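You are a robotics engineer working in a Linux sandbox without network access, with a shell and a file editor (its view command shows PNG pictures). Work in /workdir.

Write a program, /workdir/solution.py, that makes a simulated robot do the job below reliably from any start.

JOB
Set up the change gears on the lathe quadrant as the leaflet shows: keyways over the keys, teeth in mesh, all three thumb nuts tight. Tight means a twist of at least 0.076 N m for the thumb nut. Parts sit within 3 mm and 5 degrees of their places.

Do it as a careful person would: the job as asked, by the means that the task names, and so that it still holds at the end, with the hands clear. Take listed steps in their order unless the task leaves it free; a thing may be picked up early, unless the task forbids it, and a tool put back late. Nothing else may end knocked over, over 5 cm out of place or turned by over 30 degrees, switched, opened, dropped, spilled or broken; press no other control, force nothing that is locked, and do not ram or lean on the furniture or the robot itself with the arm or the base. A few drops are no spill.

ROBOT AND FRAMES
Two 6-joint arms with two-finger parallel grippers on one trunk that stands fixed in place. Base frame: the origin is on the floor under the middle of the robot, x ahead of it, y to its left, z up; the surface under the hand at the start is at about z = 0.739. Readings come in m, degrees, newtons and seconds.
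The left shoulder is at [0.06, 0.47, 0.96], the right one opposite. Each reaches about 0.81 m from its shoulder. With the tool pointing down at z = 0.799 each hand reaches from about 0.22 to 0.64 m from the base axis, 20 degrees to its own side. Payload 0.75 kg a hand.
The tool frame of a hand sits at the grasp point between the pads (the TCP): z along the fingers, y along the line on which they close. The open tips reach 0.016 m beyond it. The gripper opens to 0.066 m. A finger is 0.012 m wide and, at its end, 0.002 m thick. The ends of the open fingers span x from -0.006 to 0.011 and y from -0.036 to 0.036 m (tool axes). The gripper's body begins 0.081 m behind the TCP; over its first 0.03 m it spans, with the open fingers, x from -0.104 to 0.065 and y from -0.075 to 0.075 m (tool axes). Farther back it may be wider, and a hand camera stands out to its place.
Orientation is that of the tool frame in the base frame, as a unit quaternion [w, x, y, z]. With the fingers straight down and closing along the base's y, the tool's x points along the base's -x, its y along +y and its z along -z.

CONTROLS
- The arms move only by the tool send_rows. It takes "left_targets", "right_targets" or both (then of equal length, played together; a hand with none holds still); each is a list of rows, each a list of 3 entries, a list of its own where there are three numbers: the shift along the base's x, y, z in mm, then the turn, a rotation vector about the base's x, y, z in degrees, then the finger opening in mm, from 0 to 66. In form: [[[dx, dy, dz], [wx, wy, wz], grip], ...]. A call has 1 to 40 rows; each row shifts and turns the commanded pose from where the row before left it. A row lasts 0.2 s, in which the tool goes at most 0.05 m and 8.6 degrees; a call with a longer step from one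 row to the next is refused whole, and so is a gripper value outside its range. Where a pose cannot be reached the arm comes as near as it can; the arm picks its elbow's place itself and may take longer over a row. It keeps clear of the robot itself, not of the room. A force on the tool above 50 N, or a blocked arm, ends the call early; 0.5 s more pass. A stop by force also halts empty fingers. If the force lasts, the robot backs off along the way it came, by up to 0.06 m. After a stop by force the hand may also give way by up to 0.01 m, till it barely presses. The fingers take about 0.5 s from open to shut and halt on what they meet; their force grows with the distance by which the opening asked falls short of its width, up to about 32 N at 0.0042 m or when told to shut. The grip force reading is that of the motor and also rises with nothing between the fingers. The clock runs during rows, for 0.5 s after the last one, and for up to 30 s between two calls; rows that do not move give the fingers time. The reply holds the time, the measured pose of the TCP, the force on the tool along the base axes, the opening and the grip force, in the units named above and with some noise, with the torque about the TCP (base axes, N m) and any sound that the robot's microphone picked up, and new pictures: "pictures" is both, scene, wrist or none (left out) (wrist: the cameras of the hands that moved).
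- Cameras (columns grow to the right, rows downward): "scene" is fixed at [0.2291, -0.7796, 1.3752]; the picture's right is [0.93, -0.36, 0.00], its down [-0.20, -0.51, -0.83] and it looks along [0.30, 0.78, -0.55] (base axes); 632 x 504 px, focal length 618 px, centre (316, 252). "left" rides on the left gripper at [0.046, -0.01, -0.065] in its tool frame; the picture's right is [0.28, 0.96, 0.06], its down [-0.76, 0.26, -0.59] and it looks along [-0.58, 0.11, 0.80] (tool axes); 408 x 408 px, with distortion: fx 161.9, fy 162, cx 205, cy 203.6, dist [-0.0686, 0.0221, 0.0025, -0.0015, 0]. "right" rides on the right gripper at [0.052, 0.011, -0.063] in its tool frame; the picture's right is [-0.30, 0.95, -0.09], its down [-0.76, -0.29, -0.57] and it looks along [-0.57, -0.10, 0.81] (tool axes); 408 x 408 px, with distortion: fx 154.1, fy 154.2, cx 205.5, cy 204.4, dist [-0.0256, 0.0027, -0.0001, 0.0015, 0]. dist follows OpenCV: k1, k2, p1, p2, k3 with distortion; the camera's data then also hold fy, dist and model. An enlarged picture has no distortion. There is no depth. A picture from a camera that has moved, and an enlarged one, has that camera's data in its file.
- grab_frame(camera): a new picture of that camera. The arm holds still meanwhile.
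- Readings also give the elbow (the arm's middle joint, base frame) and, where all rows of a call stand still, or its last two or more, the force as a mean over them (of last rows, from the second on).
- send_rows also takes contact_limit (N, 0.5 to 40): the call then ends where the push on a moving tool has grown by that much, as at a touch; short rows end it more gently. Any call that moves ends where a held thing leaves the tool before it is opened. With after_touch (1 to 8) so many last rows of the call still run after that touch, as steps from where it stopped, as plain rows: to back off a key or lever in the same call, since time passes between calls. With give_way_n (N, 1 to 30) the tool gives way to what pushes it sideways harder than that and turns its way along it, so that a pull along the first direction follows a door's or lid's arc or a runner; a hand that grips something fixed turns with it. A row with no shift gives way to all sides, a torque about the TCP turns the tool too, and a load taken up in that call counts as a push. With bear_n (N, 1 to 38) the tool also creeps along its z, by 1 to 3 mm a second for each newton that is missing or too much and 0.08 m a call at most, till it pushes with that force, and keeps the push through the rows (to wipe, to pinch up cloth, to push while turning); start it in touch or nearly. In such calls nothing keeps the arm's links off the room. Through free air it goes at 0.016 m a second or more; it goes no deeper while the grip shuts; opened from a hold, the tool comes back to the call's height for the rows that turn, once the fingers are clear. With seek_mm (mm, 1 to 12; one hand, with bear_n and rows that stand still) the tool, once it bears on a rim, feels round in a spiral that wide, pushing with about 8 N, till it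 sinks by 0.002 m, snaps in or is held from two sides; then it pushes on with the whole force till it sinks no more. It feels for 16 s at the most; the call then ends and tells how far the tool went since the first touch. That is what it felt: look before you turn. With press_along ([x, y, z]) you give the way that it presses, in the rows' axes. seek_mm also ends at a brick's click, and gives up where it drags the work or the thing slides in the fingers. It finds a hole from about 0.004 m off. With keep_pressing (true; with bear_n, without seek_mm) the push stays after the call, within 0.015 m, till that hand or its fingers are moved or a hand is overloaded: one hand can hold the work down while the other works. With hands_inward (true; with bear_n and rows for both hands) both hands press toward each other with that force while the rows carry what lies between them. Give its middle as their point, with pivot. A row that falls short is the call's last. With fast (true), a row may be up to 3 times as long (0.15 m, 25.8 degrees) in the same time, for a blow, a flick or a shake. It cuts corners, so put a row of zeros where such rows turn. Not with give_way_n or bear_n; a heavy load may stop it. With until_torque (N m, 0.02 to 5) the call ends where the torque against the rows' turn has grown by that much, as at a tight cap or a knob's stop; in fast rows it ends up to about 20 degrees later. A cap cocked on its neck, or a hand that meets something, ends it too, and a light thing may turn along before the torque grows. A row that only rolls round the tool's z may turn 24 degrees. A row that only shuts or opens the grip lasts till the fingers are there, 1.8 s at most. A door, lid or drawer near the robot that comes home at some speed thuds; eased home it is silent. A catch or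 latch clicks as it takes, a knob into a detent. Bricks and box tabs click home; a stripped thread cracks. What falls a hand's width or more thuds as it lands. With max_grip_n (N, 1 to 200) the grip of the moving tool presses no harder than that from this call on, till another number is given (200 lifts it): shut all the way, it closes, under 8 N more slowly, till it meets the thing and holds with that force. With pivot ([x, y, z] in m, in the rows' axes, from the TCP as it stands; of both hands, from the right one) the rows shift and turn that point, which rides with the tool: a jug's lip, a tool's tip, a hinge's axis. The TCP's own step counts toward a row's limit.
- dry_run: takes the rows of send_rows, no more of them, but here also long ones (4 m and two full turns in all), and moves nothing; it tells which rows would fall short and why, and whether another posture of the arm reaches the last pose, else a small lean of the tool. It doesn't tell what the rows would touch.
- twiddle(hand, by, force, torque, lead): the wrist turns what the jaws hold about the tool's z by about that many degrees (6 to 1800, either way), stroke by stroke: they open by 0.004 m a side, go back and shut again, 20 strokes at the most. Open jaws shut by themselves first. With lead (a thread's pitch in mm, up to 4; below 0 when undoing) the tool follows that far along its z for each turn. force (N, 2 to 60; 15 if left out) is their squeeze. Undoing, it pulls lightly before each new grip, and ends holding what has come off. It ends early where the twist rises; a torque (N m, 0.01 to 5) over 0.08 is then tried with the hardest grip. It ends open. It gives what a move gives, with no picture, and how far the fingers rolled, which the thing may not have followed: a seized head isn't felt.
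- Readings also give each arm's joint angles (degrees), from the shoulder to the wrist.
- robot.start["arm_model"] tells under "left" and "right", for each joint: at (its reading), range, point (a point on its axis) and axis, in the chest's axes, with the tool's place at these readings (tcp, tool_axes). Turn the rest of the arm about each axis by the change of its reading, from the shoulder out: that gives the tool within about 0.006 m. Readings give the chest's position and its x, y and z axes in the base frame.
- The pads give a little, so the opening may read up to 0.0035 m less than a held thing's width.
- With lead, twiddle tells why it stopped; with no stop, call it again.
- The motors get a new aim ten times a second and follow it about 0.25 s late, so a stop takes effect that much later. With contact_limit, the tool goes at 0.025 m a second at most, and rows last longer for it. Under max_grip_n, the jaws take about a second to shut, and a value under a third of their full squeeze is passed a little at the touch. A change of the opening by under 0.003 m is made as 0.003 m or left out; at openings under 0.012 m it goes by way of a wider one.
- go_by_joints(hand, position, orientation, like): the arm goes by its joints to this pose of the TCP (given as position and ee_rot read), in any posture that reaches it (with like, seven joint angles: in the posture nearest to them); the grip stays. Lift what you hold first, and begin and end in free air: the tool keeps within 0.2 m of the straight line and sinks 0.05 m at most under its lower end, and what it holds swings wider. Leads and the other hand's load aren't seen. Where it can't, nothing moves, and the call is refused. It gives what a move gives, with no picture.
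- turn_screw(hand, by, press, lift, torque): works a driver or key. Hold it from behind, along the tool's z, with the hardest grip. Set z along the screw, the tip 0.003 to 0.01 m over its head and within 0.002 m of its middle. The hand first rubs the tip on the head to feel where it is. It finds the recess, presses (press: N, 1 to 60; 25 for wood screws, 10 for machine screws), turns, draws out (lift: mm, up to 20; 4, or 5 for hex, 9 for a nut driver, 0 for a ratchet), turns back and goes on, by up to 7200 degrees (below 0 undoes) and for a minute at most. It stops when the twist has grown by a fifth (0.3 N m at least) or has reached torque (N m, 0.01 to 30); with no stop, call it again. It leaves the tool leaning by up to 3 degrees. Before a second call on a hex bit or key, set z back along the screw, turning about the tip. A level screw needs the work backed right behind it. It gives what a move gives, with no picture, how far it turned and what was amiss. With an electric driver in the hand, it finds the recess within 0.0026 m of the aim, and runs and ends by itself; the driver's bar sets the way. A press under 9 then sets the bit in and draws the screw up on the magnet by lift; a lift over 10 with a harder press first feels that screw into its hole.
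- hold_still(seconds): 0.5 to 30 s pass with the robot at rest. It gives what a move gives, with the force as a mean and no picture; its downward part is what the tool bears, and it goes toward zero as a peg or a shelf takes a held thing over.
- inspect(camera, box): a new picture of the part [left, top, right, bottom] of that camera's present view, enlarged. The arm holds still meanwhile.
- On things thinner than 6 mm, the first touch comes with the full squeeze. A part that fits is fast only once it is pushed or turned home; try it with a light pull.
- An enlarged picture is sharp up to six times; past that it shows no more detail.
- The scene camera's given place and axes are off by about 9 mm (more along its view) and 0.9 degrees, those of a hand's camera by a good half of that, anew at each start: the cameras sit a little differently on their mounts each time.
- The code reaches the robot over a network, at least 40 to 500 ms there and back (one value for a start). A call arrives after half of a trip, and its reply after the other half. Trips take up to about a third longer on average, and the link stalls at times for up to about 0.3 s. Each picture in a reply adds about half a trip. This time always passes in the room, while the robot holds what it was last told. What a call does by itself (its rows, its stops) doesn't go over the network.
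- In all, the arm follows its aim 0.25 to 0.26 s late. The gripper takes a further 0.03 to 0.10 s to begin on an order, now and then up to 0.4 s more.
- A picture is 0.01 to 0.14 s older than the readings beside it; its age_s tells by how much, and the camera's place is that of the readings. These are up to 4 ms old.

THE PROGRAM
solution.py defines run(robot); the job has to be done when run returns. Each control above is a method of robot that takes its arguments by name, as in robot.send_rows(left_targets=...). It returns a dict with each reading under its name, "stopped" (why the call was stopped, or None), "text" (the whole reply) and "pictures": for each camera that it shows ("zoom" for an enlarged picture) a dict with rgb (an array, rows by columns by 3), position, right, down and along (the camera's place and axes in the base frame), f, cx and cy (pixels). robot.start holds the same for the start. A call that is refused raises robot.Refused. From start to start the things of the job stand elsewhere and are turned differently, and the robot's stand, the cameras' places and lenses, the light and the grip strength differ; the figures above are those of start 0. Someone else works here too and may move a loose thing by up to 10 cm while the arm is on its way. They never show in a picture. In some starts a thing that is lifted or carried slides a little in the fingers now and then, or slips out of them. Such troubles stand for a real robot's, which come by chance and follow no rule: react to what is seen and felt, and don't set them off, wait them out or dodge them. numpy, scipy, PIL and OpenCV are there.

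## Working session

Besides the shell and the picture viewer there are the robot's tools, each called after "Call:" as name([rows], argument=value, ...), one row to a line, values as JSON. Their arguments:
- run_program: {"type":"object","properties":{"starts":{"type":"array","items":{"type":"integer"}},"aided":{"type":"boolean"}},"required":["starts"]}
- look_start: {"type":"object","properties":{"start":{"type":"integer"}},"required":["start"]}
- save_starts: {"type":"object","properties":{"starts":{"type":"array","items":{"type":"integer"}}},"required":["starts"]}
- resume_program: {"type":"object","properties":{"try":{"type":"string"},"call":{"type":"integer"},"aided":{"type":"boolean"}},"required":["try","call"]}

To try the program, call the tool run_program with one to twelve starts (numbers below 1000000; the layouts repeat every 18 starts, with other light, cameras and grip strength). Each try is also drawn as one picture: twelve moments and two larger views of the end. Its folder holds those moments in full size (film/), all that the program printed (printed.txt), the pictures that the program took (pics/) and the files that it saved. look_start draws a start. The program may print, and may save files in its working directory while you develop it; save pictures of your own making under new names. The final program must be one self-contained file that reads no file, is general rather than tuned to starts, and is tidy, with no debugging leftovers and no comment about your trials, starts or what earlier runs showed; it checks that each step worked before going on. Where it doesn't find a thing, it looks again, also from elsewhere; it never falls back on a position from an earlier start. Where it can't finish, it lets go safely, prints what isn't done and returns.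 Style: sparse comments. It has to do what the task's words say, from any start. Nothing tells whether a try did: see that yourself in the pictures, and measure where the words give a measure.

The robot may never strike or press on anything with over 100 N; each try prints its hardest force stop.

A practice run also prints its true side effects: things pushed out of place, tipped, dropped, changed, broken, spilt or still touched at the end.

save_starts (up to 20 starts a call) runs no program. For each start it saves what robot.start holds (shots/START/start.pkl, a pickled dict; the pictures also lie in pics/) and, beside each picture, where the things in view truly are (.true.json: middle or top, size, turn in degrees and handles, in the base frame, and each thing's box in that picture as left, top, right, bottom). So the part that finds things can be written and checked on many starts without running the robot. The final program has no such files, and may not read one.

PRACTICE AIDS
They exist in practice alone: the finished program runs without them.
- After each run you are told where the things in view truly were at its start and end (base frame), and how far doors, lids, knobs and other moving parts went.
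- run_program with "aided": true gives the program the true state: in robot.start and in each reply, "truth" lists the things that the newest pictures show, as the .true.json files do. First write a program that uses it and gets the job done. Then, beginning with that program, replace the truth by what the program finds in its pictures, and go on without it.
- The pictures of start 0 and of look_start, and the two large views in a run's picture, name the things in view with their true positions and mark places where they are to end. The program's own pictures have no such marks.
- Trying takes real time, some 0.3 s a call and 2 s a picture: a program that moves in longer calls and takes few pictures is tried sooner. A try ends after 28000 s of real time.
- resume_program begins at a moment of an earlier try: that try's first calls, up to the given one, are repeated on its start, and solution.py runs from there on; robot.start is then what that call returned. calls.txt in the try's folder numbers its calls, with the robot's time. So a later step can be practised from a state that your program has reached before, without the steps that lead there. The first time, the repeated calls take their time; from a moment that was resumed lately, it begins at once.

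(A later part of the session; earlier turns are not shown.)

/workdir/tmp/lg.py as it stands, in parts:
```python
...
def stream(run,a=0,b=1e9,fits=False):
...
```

```bash
cd /workdir/tmp && cat ny.py tt.py lg.py fn.sh && python3 ny.py 048 && python3 ny.py 047; ls ../runs | tail -30
```

```text
from lg import *
import glob,re,sys,numpy as np
from numpy.linalg import norm
wrap=lambda a:(a+180)%360-180
for d in sorted(glob.glob('/workdir/runs/%s_*'%sys.argv[1])):
    run=d.split('/')[-1]; H={}; E={}
    for e in stream(run,300):
        tr=e[3].get('truth',[]); Q=[t for t in tr if 'quad' in t['name']]
        if not Q: continue
        q=Q[0]; a=np.radians(q['yaw']); ux=np.array([np.cos(a),np.sin(a)]); s=q['size'][0]/.2218
        for t in tr:
            if 'foot_top_z' not in t or 'quad' in t['name'] or 'board' in t['name']: continue
            p=(np.array(t['centre'])-q['centre'])[:2]*1000/s; p=np.array([p@ux,p@[-ux[1],ux[0]]])
            for k,c in dict(A=(-76.46,-1.91),B=(-32.57,14.08),C=(8.66,-7.83)).items():
                if norm(p-c)<3 and t['foot_top_z'][0]<q['foot_top_z'][1]+.002:
                    if 'nut' in t['name']: H.setdefault(k,[]).append(wrap(t['yaw']-q['yaw']))
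                    else: E.setdefault(k,{})[t['name'].split()[1][:3]]=(round(wrap(t['yaw']-q['yaw']),1),round((t['foot_top_z'][0]-q['foot_top_z'][0])*1000/s),t.get('tilt'))
    out=[]
    for k,h in H.items():
        u=np.unwrap(h,period=360); out.append('%s %.0f back %.1f'%(k,u[0]-u.min(),u[-1]-u.min()))
    print(run[9:],*out,' | ',*[k+':'+','.join('%s'%v[0] for v in e.values()) for k,e in sorted(E.items())], 'tilt',max([v[2] for e in E.values() for v in e.values()],default=0))
from lg import *; import sys,numpy as np
run=sys.argv[1]; a,b=map(int,sys.argv[2].split('-')); name=sys.argv[3]; last=None
for e in stream(run,a,b):
    s=sorted({(round(t['centre'][0]*200)*5,round(t['centre'][1]*200)*5,round(t['centre'][2]*200)*5,round((t.get('tilt') or 0)/10)*10) for t in e[3].get('truth',[]) if name in t['name']})
    if s!=last: print(e[1],e[0],s); last=s
import pickle
def stream(run,a=0,b=1e9,fits=False):
    f=open('/workdir/runs/'+run+'/log.pkl','rb')
    while True:
        try: e=pickle.load(f)
        except Exception: return
        if e[0]=='fit':
            if fits and a<=e[1]<=b: yield e
            continue
        if e[1]>b: return
        if e[1]>=a: yield e
r () 
{ 
    awk -v a=$2 -v b=$3 '$1>=a&&$1<=b' runs/$1/out.txt | grep -Ev "${4:-XXX}" | sed 's/  */ /g; s/\[ /[/g; s/array//g' | cut -c1-${5:-140}
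}
48 A 2239 back 1.0 B 2293 back 0.0 C 2308 back 0.0  |  A:4.0,5.0,5.0 B:-3.0,-4.0,-3.0 C:-2.0,-2.0,-3.0 tilt 0
49 A 1757 back 0.0 B 1757 back 0.0 C 1757 back 1.0  |  A:7.0,8.0,9.0 B:-6.0,-5.0,-5.0 C:-4.0,-3.0,-1.0 tilt 0
53 A 1872 back 0.0 B 1872 back 0.0 C 1872 back 0.0  |  A:0.0,0.0,-1.0 B:-2.0,-1.0,-2.0 C:-2.0,-3.0,-3.0 tilt 180
54 A 2266 back 0.0 B 2308 back 0.0 C 2264 back 0.0  |  A:1.0,1.0,1.0 B:-1.0,-1.0,-1.0 C:6.0,7.0,8.0 tilt 0
55 A 1585 back 1.0 B 1584 back 1.0 C 1585 back 1.0  |  A:-3.0,-3.0,0.0 B:2.0,3.0,2.0 C:-3.0,-4.0,-5.0 tilt 0
56 A 2283 back 1.0 B 2228 back 0.0 C 2229 back 1.0  |  A:-1.0,-1.0,0.0 B:-2.0,-2.0,-1.0 C:-3.0,-2.0,-3.0 tilt 0
57 A 1570 back 1.0 B 1570 back 0.0 C 1570 back 1.0  |  A:1.0,1.0,1.0 B:-2.0,-1.0,-1.0 C:-3.0,-3.0,-3.0 tilt 0
58 A 1779 back 1.0 B 1780 back 1.0 C 1799 back 1.0  |  A:-2.0,0.0,-1.0 B:1.0,1.0,1.0 C:-3.0,-3.0,-3.0 tilt 0
59 A 1675 back 1.0 B 1675 back 1.0 C 1674 back 1.0  |  A:2.0,3.0,2.0 B:-1.0,-1.0,-2.0 C:-2.0,-2.0,-2.0 tilt 0
62 A 1685 back 0.0 B 1674 back 1.0 C 1672 back 0.0  |  A:-1.0,0.0,0.0 B:-1.0,0.0,-1.0 C:-3.0,-3.0,-2.0 tilt 0
63 A 1622 back 0.0 B 1563 back 1.0 C 1562 back 1.0  |  A:4.0,5.0,5.0 B:-4.0,-4.0,-4.0 C:-2.0,-2.0,-2.0 tilt 0
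65 A 1567 back 1.0 B 1567 back 0.0 C 1566 back 0.0  |  A:-4.0,-5.0,-4.0 B:4.0,3.0,3.0 C:-3.0,-3.0,-5.0 tilt 0
26 A 1670 back 0.0 B 1670 back 0.0 C 1697 back 1.0  |  A:3.0,3.0,4.0 B:-3.0,-2.0,-2.0 C:-4.0,-4.0,-3.0 tilt 0
27 A 1407 back 1.0 B 1564 back 0.0 C 1563 back 1.0  |  A:0.0,1.0,0.0 B:-1.0,-1.0,-1.0 C:-3.0,-3.0,-2.0 tilt 180
36 A 2265 back 1.0 B 2264 back 0.0 C 2265 back 1.0  |  A:1.0,0.0,1.0 B:0.0,1.0,-1.0 C:-3.0,-4.0,-3.0 tilt 0
39 A 1570 back 1.0 B 1570 back 1.0 C 1570 back 1.0  |  A:-4.0,-4.0,-3.0 B:2.0,3.0,3.0 C:-3.0,-3.0,-4.0 tilt 0
40 A 1779 back 0.0 B 1778 back 0.0 C 1779 back 0.0  |  A:2.0,1.0,1.0 B:-1.0,-1.0,-1.0 C:-3.0,-3.0,-3.0 tilt 0
42 A 2023 back 1.0 B 2038 back 0.0 C 2023 back 0.0  |  A:3.0,3.0,2.0 B:-1.0,-1.0,-1.0 C:-3.0,-3.0,-3.0 tilt 0
43 A 2053 back 0.0 B 2038 back 1.0 C 2038 back 0.0  |  A:-4.0,-4.0,-3.0 B:2.0,3.0,2.0 C:-2.0,-2.0,-5.0 tilt 0
46 A 1670 back 0.0 B 1671 back 0.0 C 1671 back 0.0  |  A:-3.0,-4.0,-3.0 B:2.0,2.0,1.0 C:-4.0,-4.0,-5.0 tilt 0
48 A 2294 back 1.0 B 2255 back 1.0 C 2908 back 2.0  |  A:-2.0,-3.0,0.0 B:2.0,2.0,2.0 C:-4.0,-4.0,-4.0 tilt 0
49 A 1757 back 0.0 B 1757 back 0.0  |  A:-1.0,0.0,-2.0 B:-1.0,-2.0,-2.0 C:-3.0,-3.0,-3.0 tilt 0
50 A 1663 back 0.0 B 1663 back 0.0 C 1664 back 0.0  |  A:8.0,7.0,9.0 B:-5.0,-5.0,-5.0 C:-4.0,-4.0,-1.0 tilt 0
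51 A 1957 back 1.0 B 1948 back 0.0 C 1948 back 0.0  |  A:-4.0,-3.0,-4.0 B:2.0,2.0,0.0 C:-3.0,-3.0,-2.0 tilt 0
045_start40
045_start41
045_start45
045_start48
045_start52
046_start26
047_start26
047_start27
047_start36
047_start39
047_start40
047_start42
047_start43
047_start46
047_start48
047_start49
047_start50
047_start51
048_start48
048_start49
048_start53
048_start54
048_start55
048_start56
048_start57
048_start58
048_start59
048_start62
048_start63
048_start65
```

```bash
cd /workdir && cat src/g_hands.py
```

```text
from f_bench import *
#---


# ---------------------------------------------------------------- taking and moving things

CRUISE = 105  # height of the tool over the table on its way
HOVER = 6  # lift that keeps the quadrant from digging in as it is pushed
MOST_LEAD = np.array([20, 20, 18, 0, 0, 6])
LEANS = range(-35, 46, 5)


def grasp(kind, T, scale, turn, lean):
    """The tool's pose for taking the part at `T`, with the fingers leaning toward the heading `turn`."""
    if angle(T[:3, 2], Z) < 12:
        z, depth = kind.grip_z * scale + 4.5 * abs(np.sin(np.radians(lean))), 0
    else:
        z, depth = kind.height / 2 * scale + 1.3, 4 * norm(T[:2, 2])
    pad = np.array([0 if kind is NUT and not depth and not lean else 2.5, 0, 16.2 - depth])
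    return pose(apply(T, z * Z), rot(turn * Z) @ rot(-lean * Y) @ DOWN) @ pose(-pad)


def putting(arm, kind, seat, hold):
    """The tool's pose that has the held part on the seat. A nut may face any way."""
    T = seat @ inv(hold)
    turn = heading(seat[:3, 3] - arm.chain.shoulder) + 120 - heading(T[:3, 1])
    return seat @ spin(turn) @ inv(hold) if kind is NUT else T


def setting(hold):
    """How awkward it is to set down a part that is held like this, and the tool's lean for it."""
    upright = heading(-hold[[2, 0], 2])
    leans = wrap(upright + np.array([0, 90, -90]))
    return min(zip(abs(leans - leans.clip(-35, 40)) + [0, 50, 50], leans.clip(-35, 40)))


class Hands(Bench):
    """Both arms. As a rule one works while the other rests."""

    def __init__(self, robot):
        super().__init__(robot)
        self.resting, self.setbacks = set(), 0

    @property
    def working(self):
        return min(self.arms, key=lambda arm: arm in self.resting)

    def nearest_arm(self, p):
        return min(self.arms, key=lambda arm: norm(p[:2] - arm.chain.shoulder[:2]))

    def rise(self, arm):
        lack = self.table + CRUISE - arm.pose[2, 3]
        if lack > 6:
            arm.line(raised(arm.pose, lack))
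        arm.renew_command()

    def rest(self, arm):
        if arm not in self.resting:
            self.rise(arm)
            arm.swing(arm.aim(np.array([260, 420 * arm.sign, 960])))
            self.resting.add(arm)

    def travel(self, arm, T, alone=True):
        if alone:
            self.rest(self.arms[arm is self.arms[0]])
        self.resting.discard(arm)
        self.rise(arm)
        lack = self.table + CRUISE - T[2, 3]
        arm.swing(raised(T, max(lack, 0)))
        if lack > 3:
            arm.line(T)

    def clear_view(self):
        for arm in self.arms:
            self.rise(arm)
            arm.line(raised(arm.pose, max(990 - arm.pose[2, 3], 0)), 20)
            arm.swing(arm.aim(np.array([110, 190 * arm.sign, 1000])))
        self.resting.clear()

    def peer(self, p, distance, arm=None, sway=0):
        arm = arm or self.nearest_arm(p)
        self.travel(arm, arm.facing(p, distance, 0, 3 * sway, sway))
        if arm.gap < 66:
            arm.grip(66)
        return arm.camera

    def locate_quadrant(self):
        self.clear_view()
        if not any(self.find_quadrant(self.scene, (x, 0), 230) for x in (500, 330)) and not any(
                self.find_quadrant(self.peer(np.r_[p, TABLE], 260), p, 130)
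                for p in itertools.product((520, 330), (-90, 90))):
            raise Failure("the quadrant cannot be found")

    def watch_quadrant(self, arm, shift=1.0, turn=0.7):
        self.quadrant.loosen(shift, 0.1, turn)
        if not self.look(arm.camera, self.quadrant, int(10 + 8 * turn)):
            self.quadrant.loosen(20, 0.1, 10)
            if not self.look(arm.camera, self.quadrant, 150):
                self.quadrant.found = False
                raise Setback("the quadrant is not where it was")

    def calibrate(self, arm, postures):
        """Looks at the quadrant in several postures, which tells where the hand truly is."""
        seen = 0
        for posture in postures:
            self.travel(arm, arm.facing(self.quadrant.seat("B", PLATE)[:3, 3], *posture))
            seen += bool(self.look(arm.camera, self.quadrant, 80))
        if seen <= len(postures) / 2:
            self.quadrant.found = False
            raise Setback(f"the {arm.side} camera does not show the quadrant")

    def search_around(self):
        for part in self.missing:
            p = np.r_[part.middle[:2], self.table]
            if not part.place and part.middle[2] > TABLE / 2:
                self.search(self.peer(p, 190), around(p, 62)[::2, :2], 62)

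    def search_on_quadrant(self):
        middle = self.quadrant.seat("B", UPPER)[:3, 3]
        for part, arm in itertools.product(self.missing, sorted(self.arms, key=lambda arm: arm in self.resting)):
            if not part.place and norm(part.middle - middle) < 200:
                camera = self.peer(middle, 130, arm)
                self.watch_quadrant(arm, 2.5, 2)
                self.search_quadrant(camera, part)

    def search_from_afar(self):
        self.clear_view()
        self.search(self.scene, PATCHES)

    def search_closely(self):
        kinds = [part.kind for part in self.missing]
        likely = [part.middle[:2] for part in self.parts if part.kind in kinds and part.middle[2] > TABLE / 2]
        for p in sorted(PATCHES, key=lambda p: min((norm(spot - p) for spot in likely), default=0)):
            if self.missing:
                p = np.r_[p, self.table]
                self.search(self.peer(p, 190), around(p, 56)[::2, :2], 56)

    def locate_parts(self, *kinds):
        """Looks for lost parts where they were, then all over the table. After setbacks, begins elsewhere."""
        searches = [self.search_around, self.search_on_quadrant, self.search_from_afar, self.search_closely]
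        for search in np.roll(searches, -(self.setbacks // 4)):
            if any(part.kind in kinds for part in self.missing):
                search()

    def strain(self, arm, T, opening, obstacles):
        """How ill a pose of the tool suits the arm and the room there is."""
        stretch = arm.chain.stretch(T)
        if stretch > 0.98:
            return np.inf
        roll = wrap(heading(T[:3, 1]) - 90 - heading(T[:3, 3] - arm.chain.shoulder))
        tight = max(5.5 - self.clearance(apply(T, hand_points(opening)), obstacles), 0)
        straight = max(28 - arm.chain.bend(T), 0)
        return (roll / 75) ** 2 + 300 * max(stretch - 0.92, 0.48 - stretch, 0) + 2 * tight ** 2 + straight ** 2 / 8

    def ranked(self, options):
        """The options by their cost, shuffled more with each setback in a row so that a try is not just repeated."""
        luck = np.random.default_rng(self.setbacks)
        return sorted(options, key=lambda option: option[0] + 4 * self.setbacks * luck.random())

    def opening_for(self, kind):
        return min(kind.width * self.belief.scale + 10, 66)

    def suits(self, arm, kind, T, obstacles):
        """How ill the tool's pose suits putting a part on its stud."""
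        lean = angle(T[:3, 2], -Z)
        return np.inf if lean > 8 else lean + self.strain(arm, T, kind.width * self.belief.scale + 6, obstacles)

    def plan_grasp(self, arm, part, seat=None):
        """The best grasp, as the tool's pose in the part's frame; if it can be, one that also suits the seat."""
        T, options, here = part.pose, [], self.obstacles(part.middle)
        there = None if seat is None else self.obstacles(seat[:3, 3])
        tipped = 12 <= angle(T[:3, 2], Z) <= 168
        for turn in heading(T[:3, 2]) + np.array([0, 180]) if tipped else range(0, 360, 10):
            if part.kind is BUSH and not tipped and abs(wrap(turn - heading(T[:3, 0]), 180)) > 35:
                continue
            for lean in LEANS:
                G = grasp(part.kind, T, self.belief.scale, turn, lean)
                cost = 0.3 * abs(lean) + self.strain(arm, G, self.opening_for(part.kind), here)
                options.append((cost + 30 + setting(inv(G) @ T)[0], [G]))
                if seat is not None and cost < np.inf and not tipped:
                    end = putting(arm, part.kind, seat, inv(G) @ T)
                    options.append((cost + self.suits(arm, part.kind, end, there), [G, end]))
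        for cost, poses in self.ranked(options):
            if cost < 400 and all(map(arm.reaches, poses)):
                trace("plan", part.kind.name, arm.side, cost, [(round(angle(G[:3, 2], -Z)), round(arm.chain.stretch(G), 2), round(arm.joints_for(G)[5])) for G in poses])
                return inv(T) @ poses[0]
        self.board_map[norm(CELLS - part.middle[:2], axis=2) < 60] += 5
        for other in self.parts:
            if other.place == "table" and norm(other.middle - part.middle) < 60:
                other.place = None
        raise Setback(f"the {part.kind.name} is out of reach")

    def lower(self, arm, at, z, end):
        """Lowers the tool through the poses `at(z)`, and gives the height that it got to."""
        while True:
            z = max(z - 3.5, end)
            arm.line(at(z), learn=0)
            lag = arm.pose[2, 3] - at(z)[2, 3]
            trace("lower", z, offset(arm.pose, at(z)).round(1))
            if lag > 3.2 or z == end:
                return z + lag

    def close_in(self, arm, where, depth, look):
        """Brings the open fingers down round a thing, `depth` below its top."""
        look()
        arm.settle(raised(where(), depth + 4), 0.8)
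        look()
        T = where()
        for dz in (1, -2):
            arm.line(raised(T, dz), 3, learn=0)
            if arm.pose[2, 3] < T[2, 3] + 4.5:
                break
        else:
            raise Setback("the fingers met something")
        arm.settle(T, 0.6, 4)
        trace("close_in", offset(arm.pose, T).round(1))

    def pick(self, part, seat=None):
        arm, kind, scale = self.nearest_arm(part.middle), part.kind, self.belief.scale
        for sway in np.roll((0, 15, -15, 28, -28), -(self.setbacks // 2))[:3]:
            if self.study(self.peer(part.middle, 85, arm, sway), part):
                break
        grip, depth = self.plan_grasp(arm, part, seat), kind.height - kind.grip_z
        if angle(part.pose[:3, 2], Z) >= 12:
            depth = kind.radius + 8
        self.travel(arm, raised(part.pose @ grip, depth + 25))
        arm.grip(self.opening_for(kind))

        def look():
            part.loosen(0.7, 0.2, 0.5)
            if not self.look(arm.camera, part):
                part.place = None
                raise Setback(f"the {kind.name} has moved")

        self.close_in(arm, lambda: part.pose @ grip, depth, look)
        if not arm.clasp(kind.width * scale):
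            part.place = None
            raise Setback(f"the fingers missed the {kind.name}")
        arm.part, arm.hold, part.place = part, inv(arm.pose) @ part.pose, "hand"
        trace("clasp", arm.opening, kind.width * scale)
        arm.line(raised(arm.pose, 15), 2.5, learn=0)
        self.rise(arm)
        self.watch_hold(arm)
        if kind in TIGHT_FITS and part.pose[2, 3] > self.table + PEG - 4 and self.board_gap(part.middle) < -30:
            self.pegs.append(raised(level(part.pose), BOARD - PEG))
        return arm

    def watch_hold(self, arm):
        """Measures the held part, which may have slid or swung between the fingertips."""
        tips = pose(FINGER_TIP.mean(0) * [1, 0, 0.8])
        for swing, *doubt in [(0, 1.5, 2, 3)] + [(a, 3, 7, 8) for a in (0, 20, -20, 40, -40)]:
            guess = arm.pose @ tips @ pose(R=rot(swing * Y)) @ inv(tips) @ arm.hold
            T = self.measure(arm.camera, arm.part.kind, guess, *doubt) if arm.opening > 6 else None
            if T is not None:
                trace("hold", offset(inv(arm.pose) @ T, arm.hold).round(1))
                arm.hold = inv(arm.pose) @ T
                return
        raise Setback(f"the {arm.part.kind.name} is not seen between the fingers")

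    def free_spot(self, arm, kind, way):
        cells = CELLS[::3, ::3].reshape(-1, 2)
        things = np.vstack([self.obstacles()[:, :3]] + [apply(T, FOOTPRINT) * [1, 1, 0] for T in way])
        room = np.minimum((norm(cells[:, None] - things[:, :2], axis=2) - things[:, 2]).min(1), self.board_gap(cells))
        reach = norm(cells - arm.chain.shoulder[:2], axis=1)
        lack = np.maximum([kind.radius + 55 - room, 240 - cells[:, 0], 300 - reach, reach - 540], 0).sum(0)
        return cells[(10 * lack + norm(cells - [320, 270 * arm.sign], axis=1)).argmin()]

    def set_aside(self, arm, way=()):
        """Sets the held part down on the table: upright if the grip allows, else facing so that the next grip does."""
        part, scale, options = arm.part, self.belief.scale, []
        spot, obstacles = self.free_spot(arm, part.kind, way), self.obstacles()
        for turn in range(0, 360, 20):
            T = spin(turn) @ pose(R=rot(-setting(arm.hold)[1] * Y) @ DOWN)
            P = apply(T @ arm.hold, part.kind.points * scale)
            lowest = min(P[:, 2].min(), apply(T, hand_points(arm.opening))[:, 2].min() - 1.5)
            T[:3, 3] = np.r_[spot - P[:, :2].mean(0), self.table - lowest]
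            top = (T @ arm.hold)[:2, 2]
            awry = abs(top @ unit(spot - arm.chain.shoulder[:2]) - 0.7 * norm(top))
            options.append((not arm.reaches(T), self.strain(arm, T, arm.opening + 6, obstacles) + 20 * awry, T))
        T = min(options, key=lambda o: o[:2])[2]
        self.travel(arm, raised(T, 12))
        arm.settle(raised(T, 6), 1.5, 3)
        self.lower(arm, lambda z: raised(T, z), 6, -2)
        self.let_go(arm, "table")
        self.rise(arm)

    def let_go(self, arm, place):
        part, T = arm.part, arm.pose @ arm.hold
        arm.release()
        if angle(T[:3, 2], Z) < 40:
            part.put(level(T), 3, 2, 5)
        else:
            part.put(T, 3, 2, 5, 10)
        arm.part, part.place = None, place

    def way_to(self, goals):
        """Poses of the quadrant up to one of the goals, as clear of the boards as can be."""
        start, options = self.quadrant.pose, []
        for (i, goal), bulge in itertools.product(enumerate(goals), range(-45, 46, 15)):
            d = offset(goal, start) * [1, 1, 0, 0, 0, 1]
            way = [nudge(start, d * k + np.r_[bulge * np.sin(np.pi * k) * Y, 0, 0, 0])
                   for k in np.linspace(0, 1, int(norm(d[:3]) / 35) + 2)[1:]]
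            gaps = np.array([self.board_gap(apply(T, FOOTPRINT * self.belief.scale)).min() for T in way])
            options.append((np.sum(np.maximum(25 - gaps, 0) ** 2) + 2 * abs(bulge) + 100 * i, way))
        return min(options, key=lambda o: o[0])[1]

    def clear_way(self, way):
        hulls = [ConvexHull(apply(T, FOOTPRINT * self.belief.scale)[:, :2]).equations for T in way]
        for part in self.parts:
            if part.place == "table" and min((hull @ np.r_[part.middle[:2], 1]).max() for hull in hulls) < (
                    part.kind.radius + 25) and self.board_gap(part.middle) > -part.kind.radius:
                self.set_aside(self.pick(part), way)

    def plan_hold(self, arm, way, kind, place):
        """The grip on the quadrant that serves for most of the way, and for how many of its poses."""
        scale, start, opening, options = self.belief.scale, self.quadrant.pose, self.opening_for(kind), []
        stages = [(Q, self.obstacles(apply(Q, place * scale), Q)) for Q in [start] + way]
        for turn, lean, aside in itertools.product(range(-20, 121, 10), range(0, 51, 5),
                                                   (-21.3, 21.3) if kind is WALL else (0,)):
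            G = grasp(kind, start @ pose(place * scale), scale, -arm.sign * turn, lean) @ pose(aside * scale * Y)
            grip = inv(start) @ G
            if aside * grip[0, 1] < -2:
                continue
            trespass = max((arm.sign * (start[1, 3] - apply(G, hand_points(opening))[:, 1])).max() + 10, 0)
            costs = [self.strain(arm, Q @ grip, opening, obstacles) for Q, obstacles in stages]
            lasts = next((i for i, cost in enumerate(costs[1:]) if cost > max(costs[0], 25)), len(way))
            cost = costs[0] + 12 * (len(way) - lasts) + 0.3 * lean + 0.15 * abs(turn - 80) + trespass ** 2 / 20
            options.append((cost, lasts, grip))
        for cost, lasts, grip in self.ranked(options):
            if cost < 500 and lasts and arm.reaches(start @ grip):
                trace("hold on", arm.side, cost, lasts, len(way), angle(grip[:3, 2], -Z), heading((start @ grip)[:3, 2]), arm.chain.stretch(start @ grip))
                return grip, lasts
        raise Failure("the quadrant is out of reach")

    def span(self):
        a, b = (apply(arm.pose, FINGER_TIP.mean(0)) for arm in self.arms)
        return pose(a * [1, 1, 0], spin(heading(b - a)))

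    def haul(self, grips, way):
        """Moves the gripped quadrant. The more it lags, the more the hands lead it and take of its weight."""
        start, lead = self.quadrant.pose, np.zeros(6)
        carried, lead[2] = inv(self.span()) @ start, HOVER if way[-1][0, 3] > start[0, 3] else HOVER / 3
        try:
            for goal in [start, *np.repeat(way, 2, 0), way[-1]]:
                follow({arm: arm.path(nudge(goal, lead) @ grip, 6) for arm, grip in grips.items()}, learn=0)
                lag = offset(goal, self.span() @ carried)
                trace("carry", lag[[0,1,5]].round(), lead[[0,1,2,5]].round(), *[(offset(arm.pose, goal @ grips[arm])[:3].round(), RB.last[arm.side + "_force"], arm.opening.round(1)) for arm in grips], [(t['foot_top_z'], t['tilt']) for t in RB.last.get('truth', []) if 'quad' in t['name']])
                if norm(lag) > 42 or any(arm.short for arm in grips):
                    break
                lag[2] = max(norm(lag[:2]) - 14, 0)
                lead = np.clip(lead + 0.3 * lag, -MOST_LEAD, MOST_LEAD)
            follow({arm: arm.path(self.span() @ carried @ grip, 3) for arm, grip in grips.items()}, learn=0)
        finally:
            self.quadrant.loosen(4, 0, 3, self.span() @ carried)

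    def carry_quadrant(self, way, handle, z):
        """Carries the quadrant with one hand on stud A or what is on it, and the other on the wall of the boss."""
        first, second = sorted(self.arms, key=lambda arm: arm.sign * self.quadrant.pose[1, 0])
        holds, grips = {first: (handle, np.r_[STUDS["A"], z]), second: (WALL, BOSS_AT)}, {}
        for arm, hold in holds.items():
            grips[arm], lasts = self.plan_hold(arm, way, *hold)
            way = way[:lasts]
        for arm, (kind, _) in holds.items():
            self.travel(arm, raised(self.quadrant.pose @ grips[arm], 50), alone=arm is first)
            arm.grip(self.opening_for(kind))
            self.close_in(arm, lambda: self.quadrant.pose @ grips[arm], 22 if arm is first else 9,
                          lambda: self.watch_quadrant(arm, 1.5, 1.5))
            if not arm.clasp(kind.width * self.belief.scale, 5.5):
                raise Setback(f"the fingers missed the {kind.name}")
            grips[arm] = inv(self.quadrant.pose) @ arm.pose
        self.haul(grips, way)
        for action in (Arm.release, self.rise):
            for arm in grips:
                action(arm)
        self.watch_quadrant(first, 3, 2)

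    def move_quadrant(self, goals, handle, z):
        for _ in range(4):
            if any(abs(offset(self.quadrant.pose, goal) / [10, 10, 99, 99, 99, 6]).max() < 1 for goal in goals):
                return
            way = self.way_to(goals)
            self.clear_way(way)
            self.carry_quadrant(way, handle, z)
        raise Setback("the quadrant does not come along")
```

```bash
cd /workdir/tmp && cat > yd.py <<'E'
from lg import *
import glob,re,sys,numpy as np
wrap=lambda a:(a+180)%360-180
for d in sorted(glob.glob('/workdir/runs/%s*'%sys.argv[1])):
    run=d.split('/')[-1]
    marks=[(int(l.split()[0]),l.split()) for l in open(d+'/out.txt') if 'STEP' in l.upper()[:30]]
    cur={}; out=[]; i=0
    for e in stream(run,300):
        while i<len(marks) and marks[i][0]<e[1]:
            out.append((marks[i][1],dict(cur))); i+=1
        tr=e[3].get('truth',[]); Q=[t for t in tr if 'quad' in t['name']]
        if not Q: continue
        for t in tr:
            if 'gear' in t['name'] and 'yaw' in t and np.hypot(*(np.array(t['centre'])-Q[0]['centre'])[:2])<.1 and t['centre'][2]>Q[0]['centre'][2]-.002: cur[t['name'].split()[1][:2]]=round(wrap(t['yaw']-Q[0]['yaw']))
    out.append((['end'],cur))
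    print(run[9:],' | '.join(','.join(str(v) for v in c.values()) for m,c in out if c))
E
grep -i step ../runs/048_start49/out.txt | head -3; python3 yd.py 048_; python3 yd.py 047_
```

```text
48 -4,5,5,-3,-3
49 -5,8,-3,-5,-1
53 -1,0,-3,-2,-3
54 -1,1,7,-1,8
55 3,-3,0,2,-5
56 -2,-1,-2,-1,-3
57 -1,1,1,-1,-3
58 1,0,-1,1,-3
59 -1,3,-2,-2,-2
62 0,0,-3,-1,-2
63 -4,5,5,-4,-2
65 3,-5,-3,3,-5
26 -2,3,-4,-2,-3
27 -1,1,0,-1,-2
36 1,0,-4,-1,-3
39 3,-4,-3,3,-4
40 -1,1,1,-1,-3
42 -1,3,-3,-1,-3
43 3,-4,-2,2,-5
46 2,-4,-4,1,-5
48 2,-3,0,2,-4Traceback (most recent call last):
  File "/workdir/tmp/yd.py", line 6, in <module>
    marks=[(int(l.split()[0]),l.split()) for l in open(d+'/out.txt') if 'STEP' in l.upper()[:30]]
            ~~~^^^^^^^^^^^^^^
ValueError: invalid literal for int() with base 10: "checkpoint(f'{STEP}"
```

```bash
cd /workdir && cat src/e_arm.py
```

```text
from d_belief import *
#---


# ---------------------------------------------------------------- the arms

JOINTS = [0, 1, 3, 4, 5, 6]
FRICTION = np.array([0.3, 0.73, 0.46, 0.12, 0.12, 0.3])  # how far each joint trails its command
SAG = np.array([0, 4.6, 1.5, 6.7, 3.6, 0])  # degrees for each metre of the hand's lever
STIFFNESS = np.array([0.75, 4.6, 4.0, 0.17, 0.65, 0.18])  # N m a degree
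FOLDED = 147  # the elbow's angle at which the arm nears itself
DOWN = np.diag([-1.0, 1.0, -1.0])


class Chain:
    """Kinematics of one arm."""

    def __init__(self, start, side):
        model = start["arm_model"][side]
        chest = pose(np.array(start["chest position"]) * 1000, np.array(start["chest axes"]).T)
        self.zero, self.range = np.array(model["at"])[JOINTS], np.array(model["range"])[JOINTS]
        self.range[2, 1] = min(self.range[2, 1], FOLDED)
        self.points = apply(chest, np.array(model["point"])[JOINTS] * 1000)
        self.axes = unit(np.array(model["axis"])[JOINTS] @ chest[:3, :3].T)
        axes = Rotation.from_matrix(chest[:3, :3] @ np.array(model["tool_axes"]).T).as_matrix()
        self.tool = pose(apply(chest, np.array(model["tcp"]) * 1000), axes)
        self.shoulder, elbow, wrist = self.points[[1, 2, 4]]
        self.wrist, self.links = apply(inv(self.tool), wrist), norm([elbow - self.shoulder, wrist - elbow], axis=1)

    def forward(self, q):
        """The tool's pose and its derivative by the joint angles."""
        T, axes, points = np.eye(4), [], []
        for a, p, R in zip(self.axes, self.points, rot(self.axes * (q - self.zero)[:, None])):
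            axes.append(T[:3, :3] @ a)
            points.append(apply(T, p))
            T = T @ pose(p - R @ p, R)
        T = T @ self.tool
        return T, np.hstack([np.radians(np.cross(axes, T[:3, 3] - points)), axes]).T

    def sag(self, q):
        T, J = self.forward(q)
        levers = np.degrees((lever(T[:3, :3] @ [-30, 0, -100]) @ J)[2]) / 1000
        levers[1] -= 0.88 * levers[2]
        return SAG * levers

    def stretch(self, T):
        return norm(apply(T, self.wrist) - self.shoulder) / self.links.sum()

    def bend(self, T):
        """The angle between forearm and tool. A nearly straight wrist steers badly."""
        out, (upper, fore) = apply(T, self.wrist) - self.shoulder, self.links
        dip = np.degrees(np.arccos((out @ out + fore ** 2 - upper ** 2) / (2 * fore * norm(out))))
        return angle(rot(dip * unit(np.cross(Z, out))) @ out, T[:3, 2])

    def inverse(self, T, q=None):
        out = apply(T, self.wrist) - self.shoulder
        T = pose(T[:3, 3] - out * max(1 - 0.99 / self.stretch(T), 0), T)
        if q is None:
            q = self.zero.copy()
            q[0] += wrap(heading(out) - heading(self.points[4] - self.shoulder)) * self.axes[0, 2]
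            F, J = self.forward(q)
            q[5] = wrap(q[5] + (heading(T[:3, 1]) - heading(F[:3, 1])) * np.sign(J[5, 5]))
        for _ in range(25):
            F, J = self.forward(q)
            error = offset(T, F)
            step = np.linalg.solve(J.T @ J + 1e-4 * np.eye(6), J.T @ error)
            q = q + step * min(1, 25 / (abs(step).max() + 1e-9))
            if abs(step).max() < 0.05:
                break
        return q


def send(moves):
    """Plays rows for one arm, or for both at once."""
    arms, n = list(moves), max(map(len, moves.values()))
    for rows in moves.values():
        rows += [[[0, 0, 0], [0, 0, 0], rows[-1][2]]] * (n - len(rows))
    for i in range(0, n, 40):
        reply = arms[0].robot.send_rows(**{f"{arm.side}_targets": moves[arm][i:i + 40] for arm in arms})
        for arm in arms:
            arm.note(reply)
        if any(arm.stopped or arm.short for arm in arms):
            break


def follow(paths, learn=0.25):
    """Leads the arms through these joint angles and learns how far they sag."""
    send({arm: arm.rows(arm.commands(path)) for arm, path in paths.items()})
    for arm, path in paths.items():
        if arm.stopped:
            raise Setback(arm.stopped)
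        if not arm.short:
            arm.bias = np.clip(arm.bias + learn * np.clip(path[-1] - arm.q, -1.5, 1.5), -5, 5)


class Arm:
    """Moves the tool to true poses. `hold` is the pose of the held `part` in the tool's frame."""
    scaled, blur = False, 0.002

    def __init__(self, robot, side, belief):
        self.robot, self.side, self.belief = robot, side, belief
        self.chain, self.block = Chain(robot.start, side), belief.reserve([1.5, 1.5, 1.5, 3, 3, 3])
        self.sign = np.sign(self.chain.shoulder[1])
        self.bias, self.part, self.hold = np.zeros(6), None, None
        self.note(robot.start)
        self.command, self.adrift, self.gap = self.order(self.q), True, min(self.opening, 66)
        self.camera = Camera(robot, side, belief, self)

    def note(self, reply):
        get = lambda name: np.array(reply[f"{self.side}_{name}"])
        self.read = pose(get("position") * 1000, Rotation.from_quat(np.roll(get("ee_rot"), -1)).as_matrix())
        self.angles, self.twist = get("joint angles"), -get("moment") @ self.read[:3, 2]
        self.q = self.chain.inverse(self.read, self.angles[JOINTS])
        self.opening, self.stopped = get("opening") * 1000, reply.get("stopped")
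        self.short = any(key.startswith(f"{self.side} hand out of reach") for key in reply)
        if self.stopped or self.short:
            self.command, self.adrift = self.read if self.stopped else self.order(self.q), True

    def renew_command(self):
        """After a stop the commanded pose is only roughly known. This sets it anew, in free air."""
        if self.adrift:
            T = self.chain.forward(self.q + self.chain.sag(self.q))[0]
            with contextlib.suppress(self.robot.Refused):
                reply = self.robot.go_by_joints(
                    hand=self.side, position=(T[:3, 3] / 1000).tolist(), like=self.angles.tolist(),
                    orientation=np.roll(Rotation.from_matrix(T[:3, :3]).as_quat(), 1).tolist())
                self.command, self.adrift, self.bias = T, False, np.zeros(6)
                self.note(reply)

    def order(self, q):
        """The pose to command so that the soft joints come to these angles."""
        return self.chain.forward(q + self.chain.sag(q) + self.bias)[0]

    @property
    def offsets(self):
        return self.belief.x[self.block]

    def state(self, q=None):
        T, J = self.chain.forward((self.q if q is None else q) + self.offsets)
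        return T, J @ np.eye(Belief.SIZE)[self.block]

    @property
    def pose(self):
        return self.state()[0]

    def aim(self, p, lean=0.0, roll=0.0, sway=0.0):
        """The tool at `p`, pointing down but for a lean away from the shoulder and a sway across."""
        return pose(p, rot(heading(p - self.chain.shoulder) * Z) @ rot([sway, -lean, 0]) @ rot(roll * Z) @ DOWN)

    def joints_for(self, T):
        q = self.chain.inverse(T) - self.offsets
        return np.r_[q[:5], wrap(q[5])]

    def reaches(self, T, caution=1.0):
        if self.chain.stretch(T) > 0.98 - 0.02 * caution:
            return False
        q, spare = self.joints_for(T), caution * np.array([5, 3, 5, 5, 5, 20])
        return bool(np.all((q > self.chain.range[:, 0] + spare) & (q < self.chain.range[:, 1] - spare)))

    def facing(self, p, distance, lean=0, roll=0, sway=0):
        """A pose within reach in which the fingers point at `p` from that distance."""
        poses = [self.aim(p, a, roll, sway) @ pose(-distance * Z) for a in (*range(lean, 56, 5), -15, -30, 55)]
        return next((T for T in poses if self.reaches(T)), poses[-1])

    def rows(self, poses, gaps=None, turn=8.2):
        rows = []
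        for i, T in enumerate(poses):
            d, self.command = offset(T, self.command), T
            n = int(max(norm(d[:3]) / 45, norm(d[3:]) / turn)) + 1
            rows += [[(d[:3] / n).tolist(), (d[3:] / n).tolist(), float(gaps[i] if gaps else self.gap)]] * n
        return rows

    def commands(self, path):
        """Poses that lead the joints by as much as friction holds them back."""
        last, poses = self.q, []
        for q in path:
            lead = FRICTION * np.clip((q - last) * len(path) / 0.15, -1, 1)
            if not poses and len(path) > 1:
                poses.append(self.order(last + lead))
            poses.append(self.order(q + lead))
            last = q
        return poses

    def path(self, T, n):
        start, q, path = self.pose, self.q + self.offsets, []
        for i in range(n):
            q = self.chain.inverse(nudge(start, offset(T, start) * (i + 1) / n), q)
            path.append(q - self.offsets)
        return path

    def line(self, T, step=6.0, learn=0.25):
        d = offset(T, self.pose)
        follow({self: self.path(T, int(max(norm(d[:3]) / step, norm(d[3:]) / 6)) + 1)}, learn)

    def swing(self, T):
        """Goes by the joints, but without sagging on the way."""
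        change, start, path = self.joints_for(T) - self.q, self.pose[2, 3], []
        n = int(abs(change / [3, 3, 4, 5, 5, 7]).max()) + 3
        speed = np.minimum(np.minimum(np.arange(1, n + 1), np.arange(n, 0, -1)), 3)
        for k in np.cumsum(speed) / speed.sum():
            q = self.q + self.offsets + change * k
            F = self.chain.forward(q)[0]
            path.append(self.chain.inverse(raised(F, start + k * (T[2, 3] - start) - F[2, 3]), q) - self.offsets)
        follow({self: path})

    def settle(self, T, tolerance, tries=8):
        """The joints stick and slip, so aim again until the tool has come to rest close enough. Gives the miss."""
        for i in range(tries):
            self.line(T)
            error = offset(T, self.pose) / [1, 1, 2, 2, 2, 2]
            if max(norm(error[:2]), abs(error[2:]).max()) < tolerance * (1 + i / tries):
                break
        return norm(error[:3])

    def bear(self, T, force, stir=0.0, twist=0.0):
        """Presses down at `T` with about that force while the wrist circles the fingertips."""
        q = self.chain.inverse(T, self.q + self.offsets)
        torques = -force * np.degrees(self.chain.forward(q)[1][2]) / 1000
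        q = q - self.offsets + torques / STIFFNESS + FRICTION * np.clip(torques / 2, -1, 1) ** 3
        k = np.linspace(0, 1, 24 if stir or twist else 4)
        sway = np.c_[1.3 * stir * np.cos(25 * k), 0.8 * stir * np.sin(25 * k), twist * np.sin(4 * np.pi * k)]
        sway *= np.sin(np.pi * k)[:, None]
        send({self: self.rows([self.order(q + np.r_[0, 0, 0, d]) for d in sway])})

    def grip(self, *gaps):
        gaps = np.clip(gaps, 0, 66).tolist()
        self.gap = gaps[-1]
        send({self: self.rows([self.command] * len(gaps), gaps)})

    def roll(self, by, lead=0.0, step=7.5):
        turns = np.linspace(0, by, int(np.ceil(abs(by) / step)) + 1)[1:]
        poses = [self.command @ pose(lead * a / 360 * Z) @ spin(a) for a in turns]
        send({self: self.rows(poses, turn=step + 0.5)})

    def clasp(self, width, slack=2.5):
        """Shuts the fingers gently and tells whether they hold something that wide."""
        self.grip(*np.arange(min(self.gap, width + 7), width - 7, -3.2), 0)
        return abs(self.opening + 1 - width) < slack

    def release(self):
        self.line(self.pose, learn=0)
        self.grip(*self.opening + np.array([-1, 3, 7, 7]))
```

```bash
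cd /workdir && tail -25 dev/rec.py; grep -n -E '^[0-9]+ (==|step|STEP|mount|done)' runs/048_start49/out.txt | head; grep -E 'put_back' runs/048_start49/out.txt | head -3
```

```text
    say('CK',tag)
_thread=Job.thread
DROPS={}; DROPPED=set(); START=int(os.getcwd().split('start')[-1]) if 'start' in os.getcwd() else 0
def _th(s,arm,stud,bottom):
    if STEP>=DROPS.get(START,99) and STEP not in DROPPED:
        DROPPED.add(STEP); g=np.random.default_rng([START,STEP]); d=np.r_[g.normal(size=2)*g.choice([1.5,5,10]),g.uniform(0,25)]
        T=putting(arm,arm.part.kind,s.quadrant.seat(stud,TIP+8,s.keys[stud]),arm.hold)
        s.travel(arm,pose(d)@T); arm.grip(66,66); s.rise(arm); arm.grip(0,0); say('INJECT',d.round())
        checkpoint('dropped'); raise Setback('injected drop')
    return _thread(s,arm,stud,bottom)
Job.thread=_th
def run(robot):
    global JOB,STEP
    t0=time.time(); Rec(robot); first=0
    if RESUME: JOB,first=_U(open('/workdir/runs/%s/ck%d.pkl'%RESUME,'rb')).load(); RB.n=RESUME[1]; JOB.__dict__.setdefault('pegs',[]); DROPPED.add(first); JOB.let_all_go()
    else: JOB=Job(RB)
    try:
        if SCRIPT: STEP=first; SCRIPT(JOB)
        else:
            for STEP,step in list(enumerate(JOB.steps()))[first:LAST+1]:
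                checkpoint(f'{STEP} '+' '.join(getattr(x,'__name__',None) or getattr(x,'name',None) or str(x) for x in step)); JOB.persist(*step)
            JOB.stand_clear()
        say('DONE')
    except (Exception,Abort): say('CRASH',traceback.format_exc()[-900:]); JOB.stand_clear()
    say('time',time.time()-t0)
1361 CK 15 put_back
```

```bash
cd /workdir/tmp && sed -i "s/if 'STEP' in l.upper()\[:30\]/if re.match(r'\\\\d+ CK',l)/" yd.py && python3 yd.py 048_ && python3 yd.py 047_start50
```

```text
48 0 | 0,0 | -1,0,-1 | 0,0,-1,0 | 0,0,-3,-1,-3 | 0,0,0,-1,-3 | 0,1,1,-1,-3 | 0,0,0,-1,-3 | -1,0,0,-1,-3 | -4,5,5,-3,-3
49 0 | 0,0 | 0,0,-3 | 0,0,-3,0 | 0,0,-3,0,-3 | 0,-1,-3,0,-3 | 0,-1,-3,0,-3 | 0,-1,-3,0,-3 | 0,-1,-3,0,-3 | -5,8,-3,-5,-1
53 0 | 0,0 | 0,-1,-3 | -1,0,-3,-1 | -1,0,-2,-1,-2 | -1,0,-2,-1,-2 | -1,0,-3,-2,-3 | -1,1,-2,-1,-2 | -1,0,-3,-2,-3 | -1,0,-3,-2,-3
54 0 | 0,-2 | 0,-2,-5 | 0,-2,6,-1 | 0,-2,7,-1,8 | 0,-2,7,-1,8 | 0,-2,7,0,8 | 0,-2,7,0,8 | 0,-2,7,0,8 | -1,1,7,-1,8
55 0 | 1,-1 | 1,-1,-4 | 1,-2,-4,1 | 1,-2,-4,1,-4 | 1,-2,-1,1,-4 | 1,-1,-1,1,-4 | 1,-2,-1,1,-4 | 1,-2,-1,1,-4 | 3,-3,0,2,-5
56 0 | 0,-1 | 0,1,-3 | -2,1,-3,-1 | -2,1,-2,-1,-2 | -2,1,-2,-1,-2 | -3,0,-3,-2,-3 | -2,1,-2,-1,-3 | -2,1,-2,-1,-3 | -2,-1,-2,-1,-3
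57 0 | 0,-1 | 0,-1,-4 | 0,-1,-4,-1 | 0,-1,-3,-1,-3 | 0,-1,-1,-1,-3 | -1,-1,-2,-1,-3 | -1,-1,-2,-1,-3 | -1,-1,-2,-1,-3 | -1,1,1,-1,-3
58 0 | 0,0 | 0,0,-4 | -1,0,-4,-1 | -1,0,-4,-1,-4 | 0,1,-1,0,-3 | 0,1,0,0,-3 | -1,1,-1,-1,-3 | -1,0,-1,-1,-4 | 1,0,-1,1,-3
59 -2 | -1,1 | -1,1,-3 | -1,1,-3,-1 | -1,1,-2,-2,-2 | -1,1,-2,-2,-2 | -1,1,-2,-2,-2 | -1,1,-2,-2,-3 | -1,1,-2,-2,-2 | -1,3,-2,-2,-2
62 0 | 0,0 | 0,0,-3 | 0,0,-3,-1 | 0,0,-3,-2,-2 | -1,1,-3,-2,-2 | -1,1,-3,-2,-3 | -1,1,-3,-2,-3 | -1,1,-3,-2,-2 | 0,0,-3,-1,-2
63 0 | 0,0 | 0,0,-2 | 0,0,-2,0 | 0,0,-2,-1,-3 | 0,0,0,-1,-3 | 0,0,0,-1,-3 | -1,0,-1,-1,-3 | 0,0,0,-1,-2 | -4,5,5,-4,-2
65 0 | 0,-1 | 0,-1,-4 | 0,-1,-4,0 | 0,-1,-3,1,-3 | 0,-1,-3,1,-3 | 0,-1,-3,1,-3 | 1,0,-2,1,-3 | 0,-1,-3,1,-3 | 3,-5,-3,3,-5
50 1 | 1,-2 | 1,-2,-3 | 1,-2,-3,1 | 1,-2,-3,1,-4 | 1,-2,-3,1,-4 | 1,-2,-4,0,-4 | 1,-2,-3,0,-4 | 1,-2,-3,0,-4 | -5,7,-4,-5,-1
```

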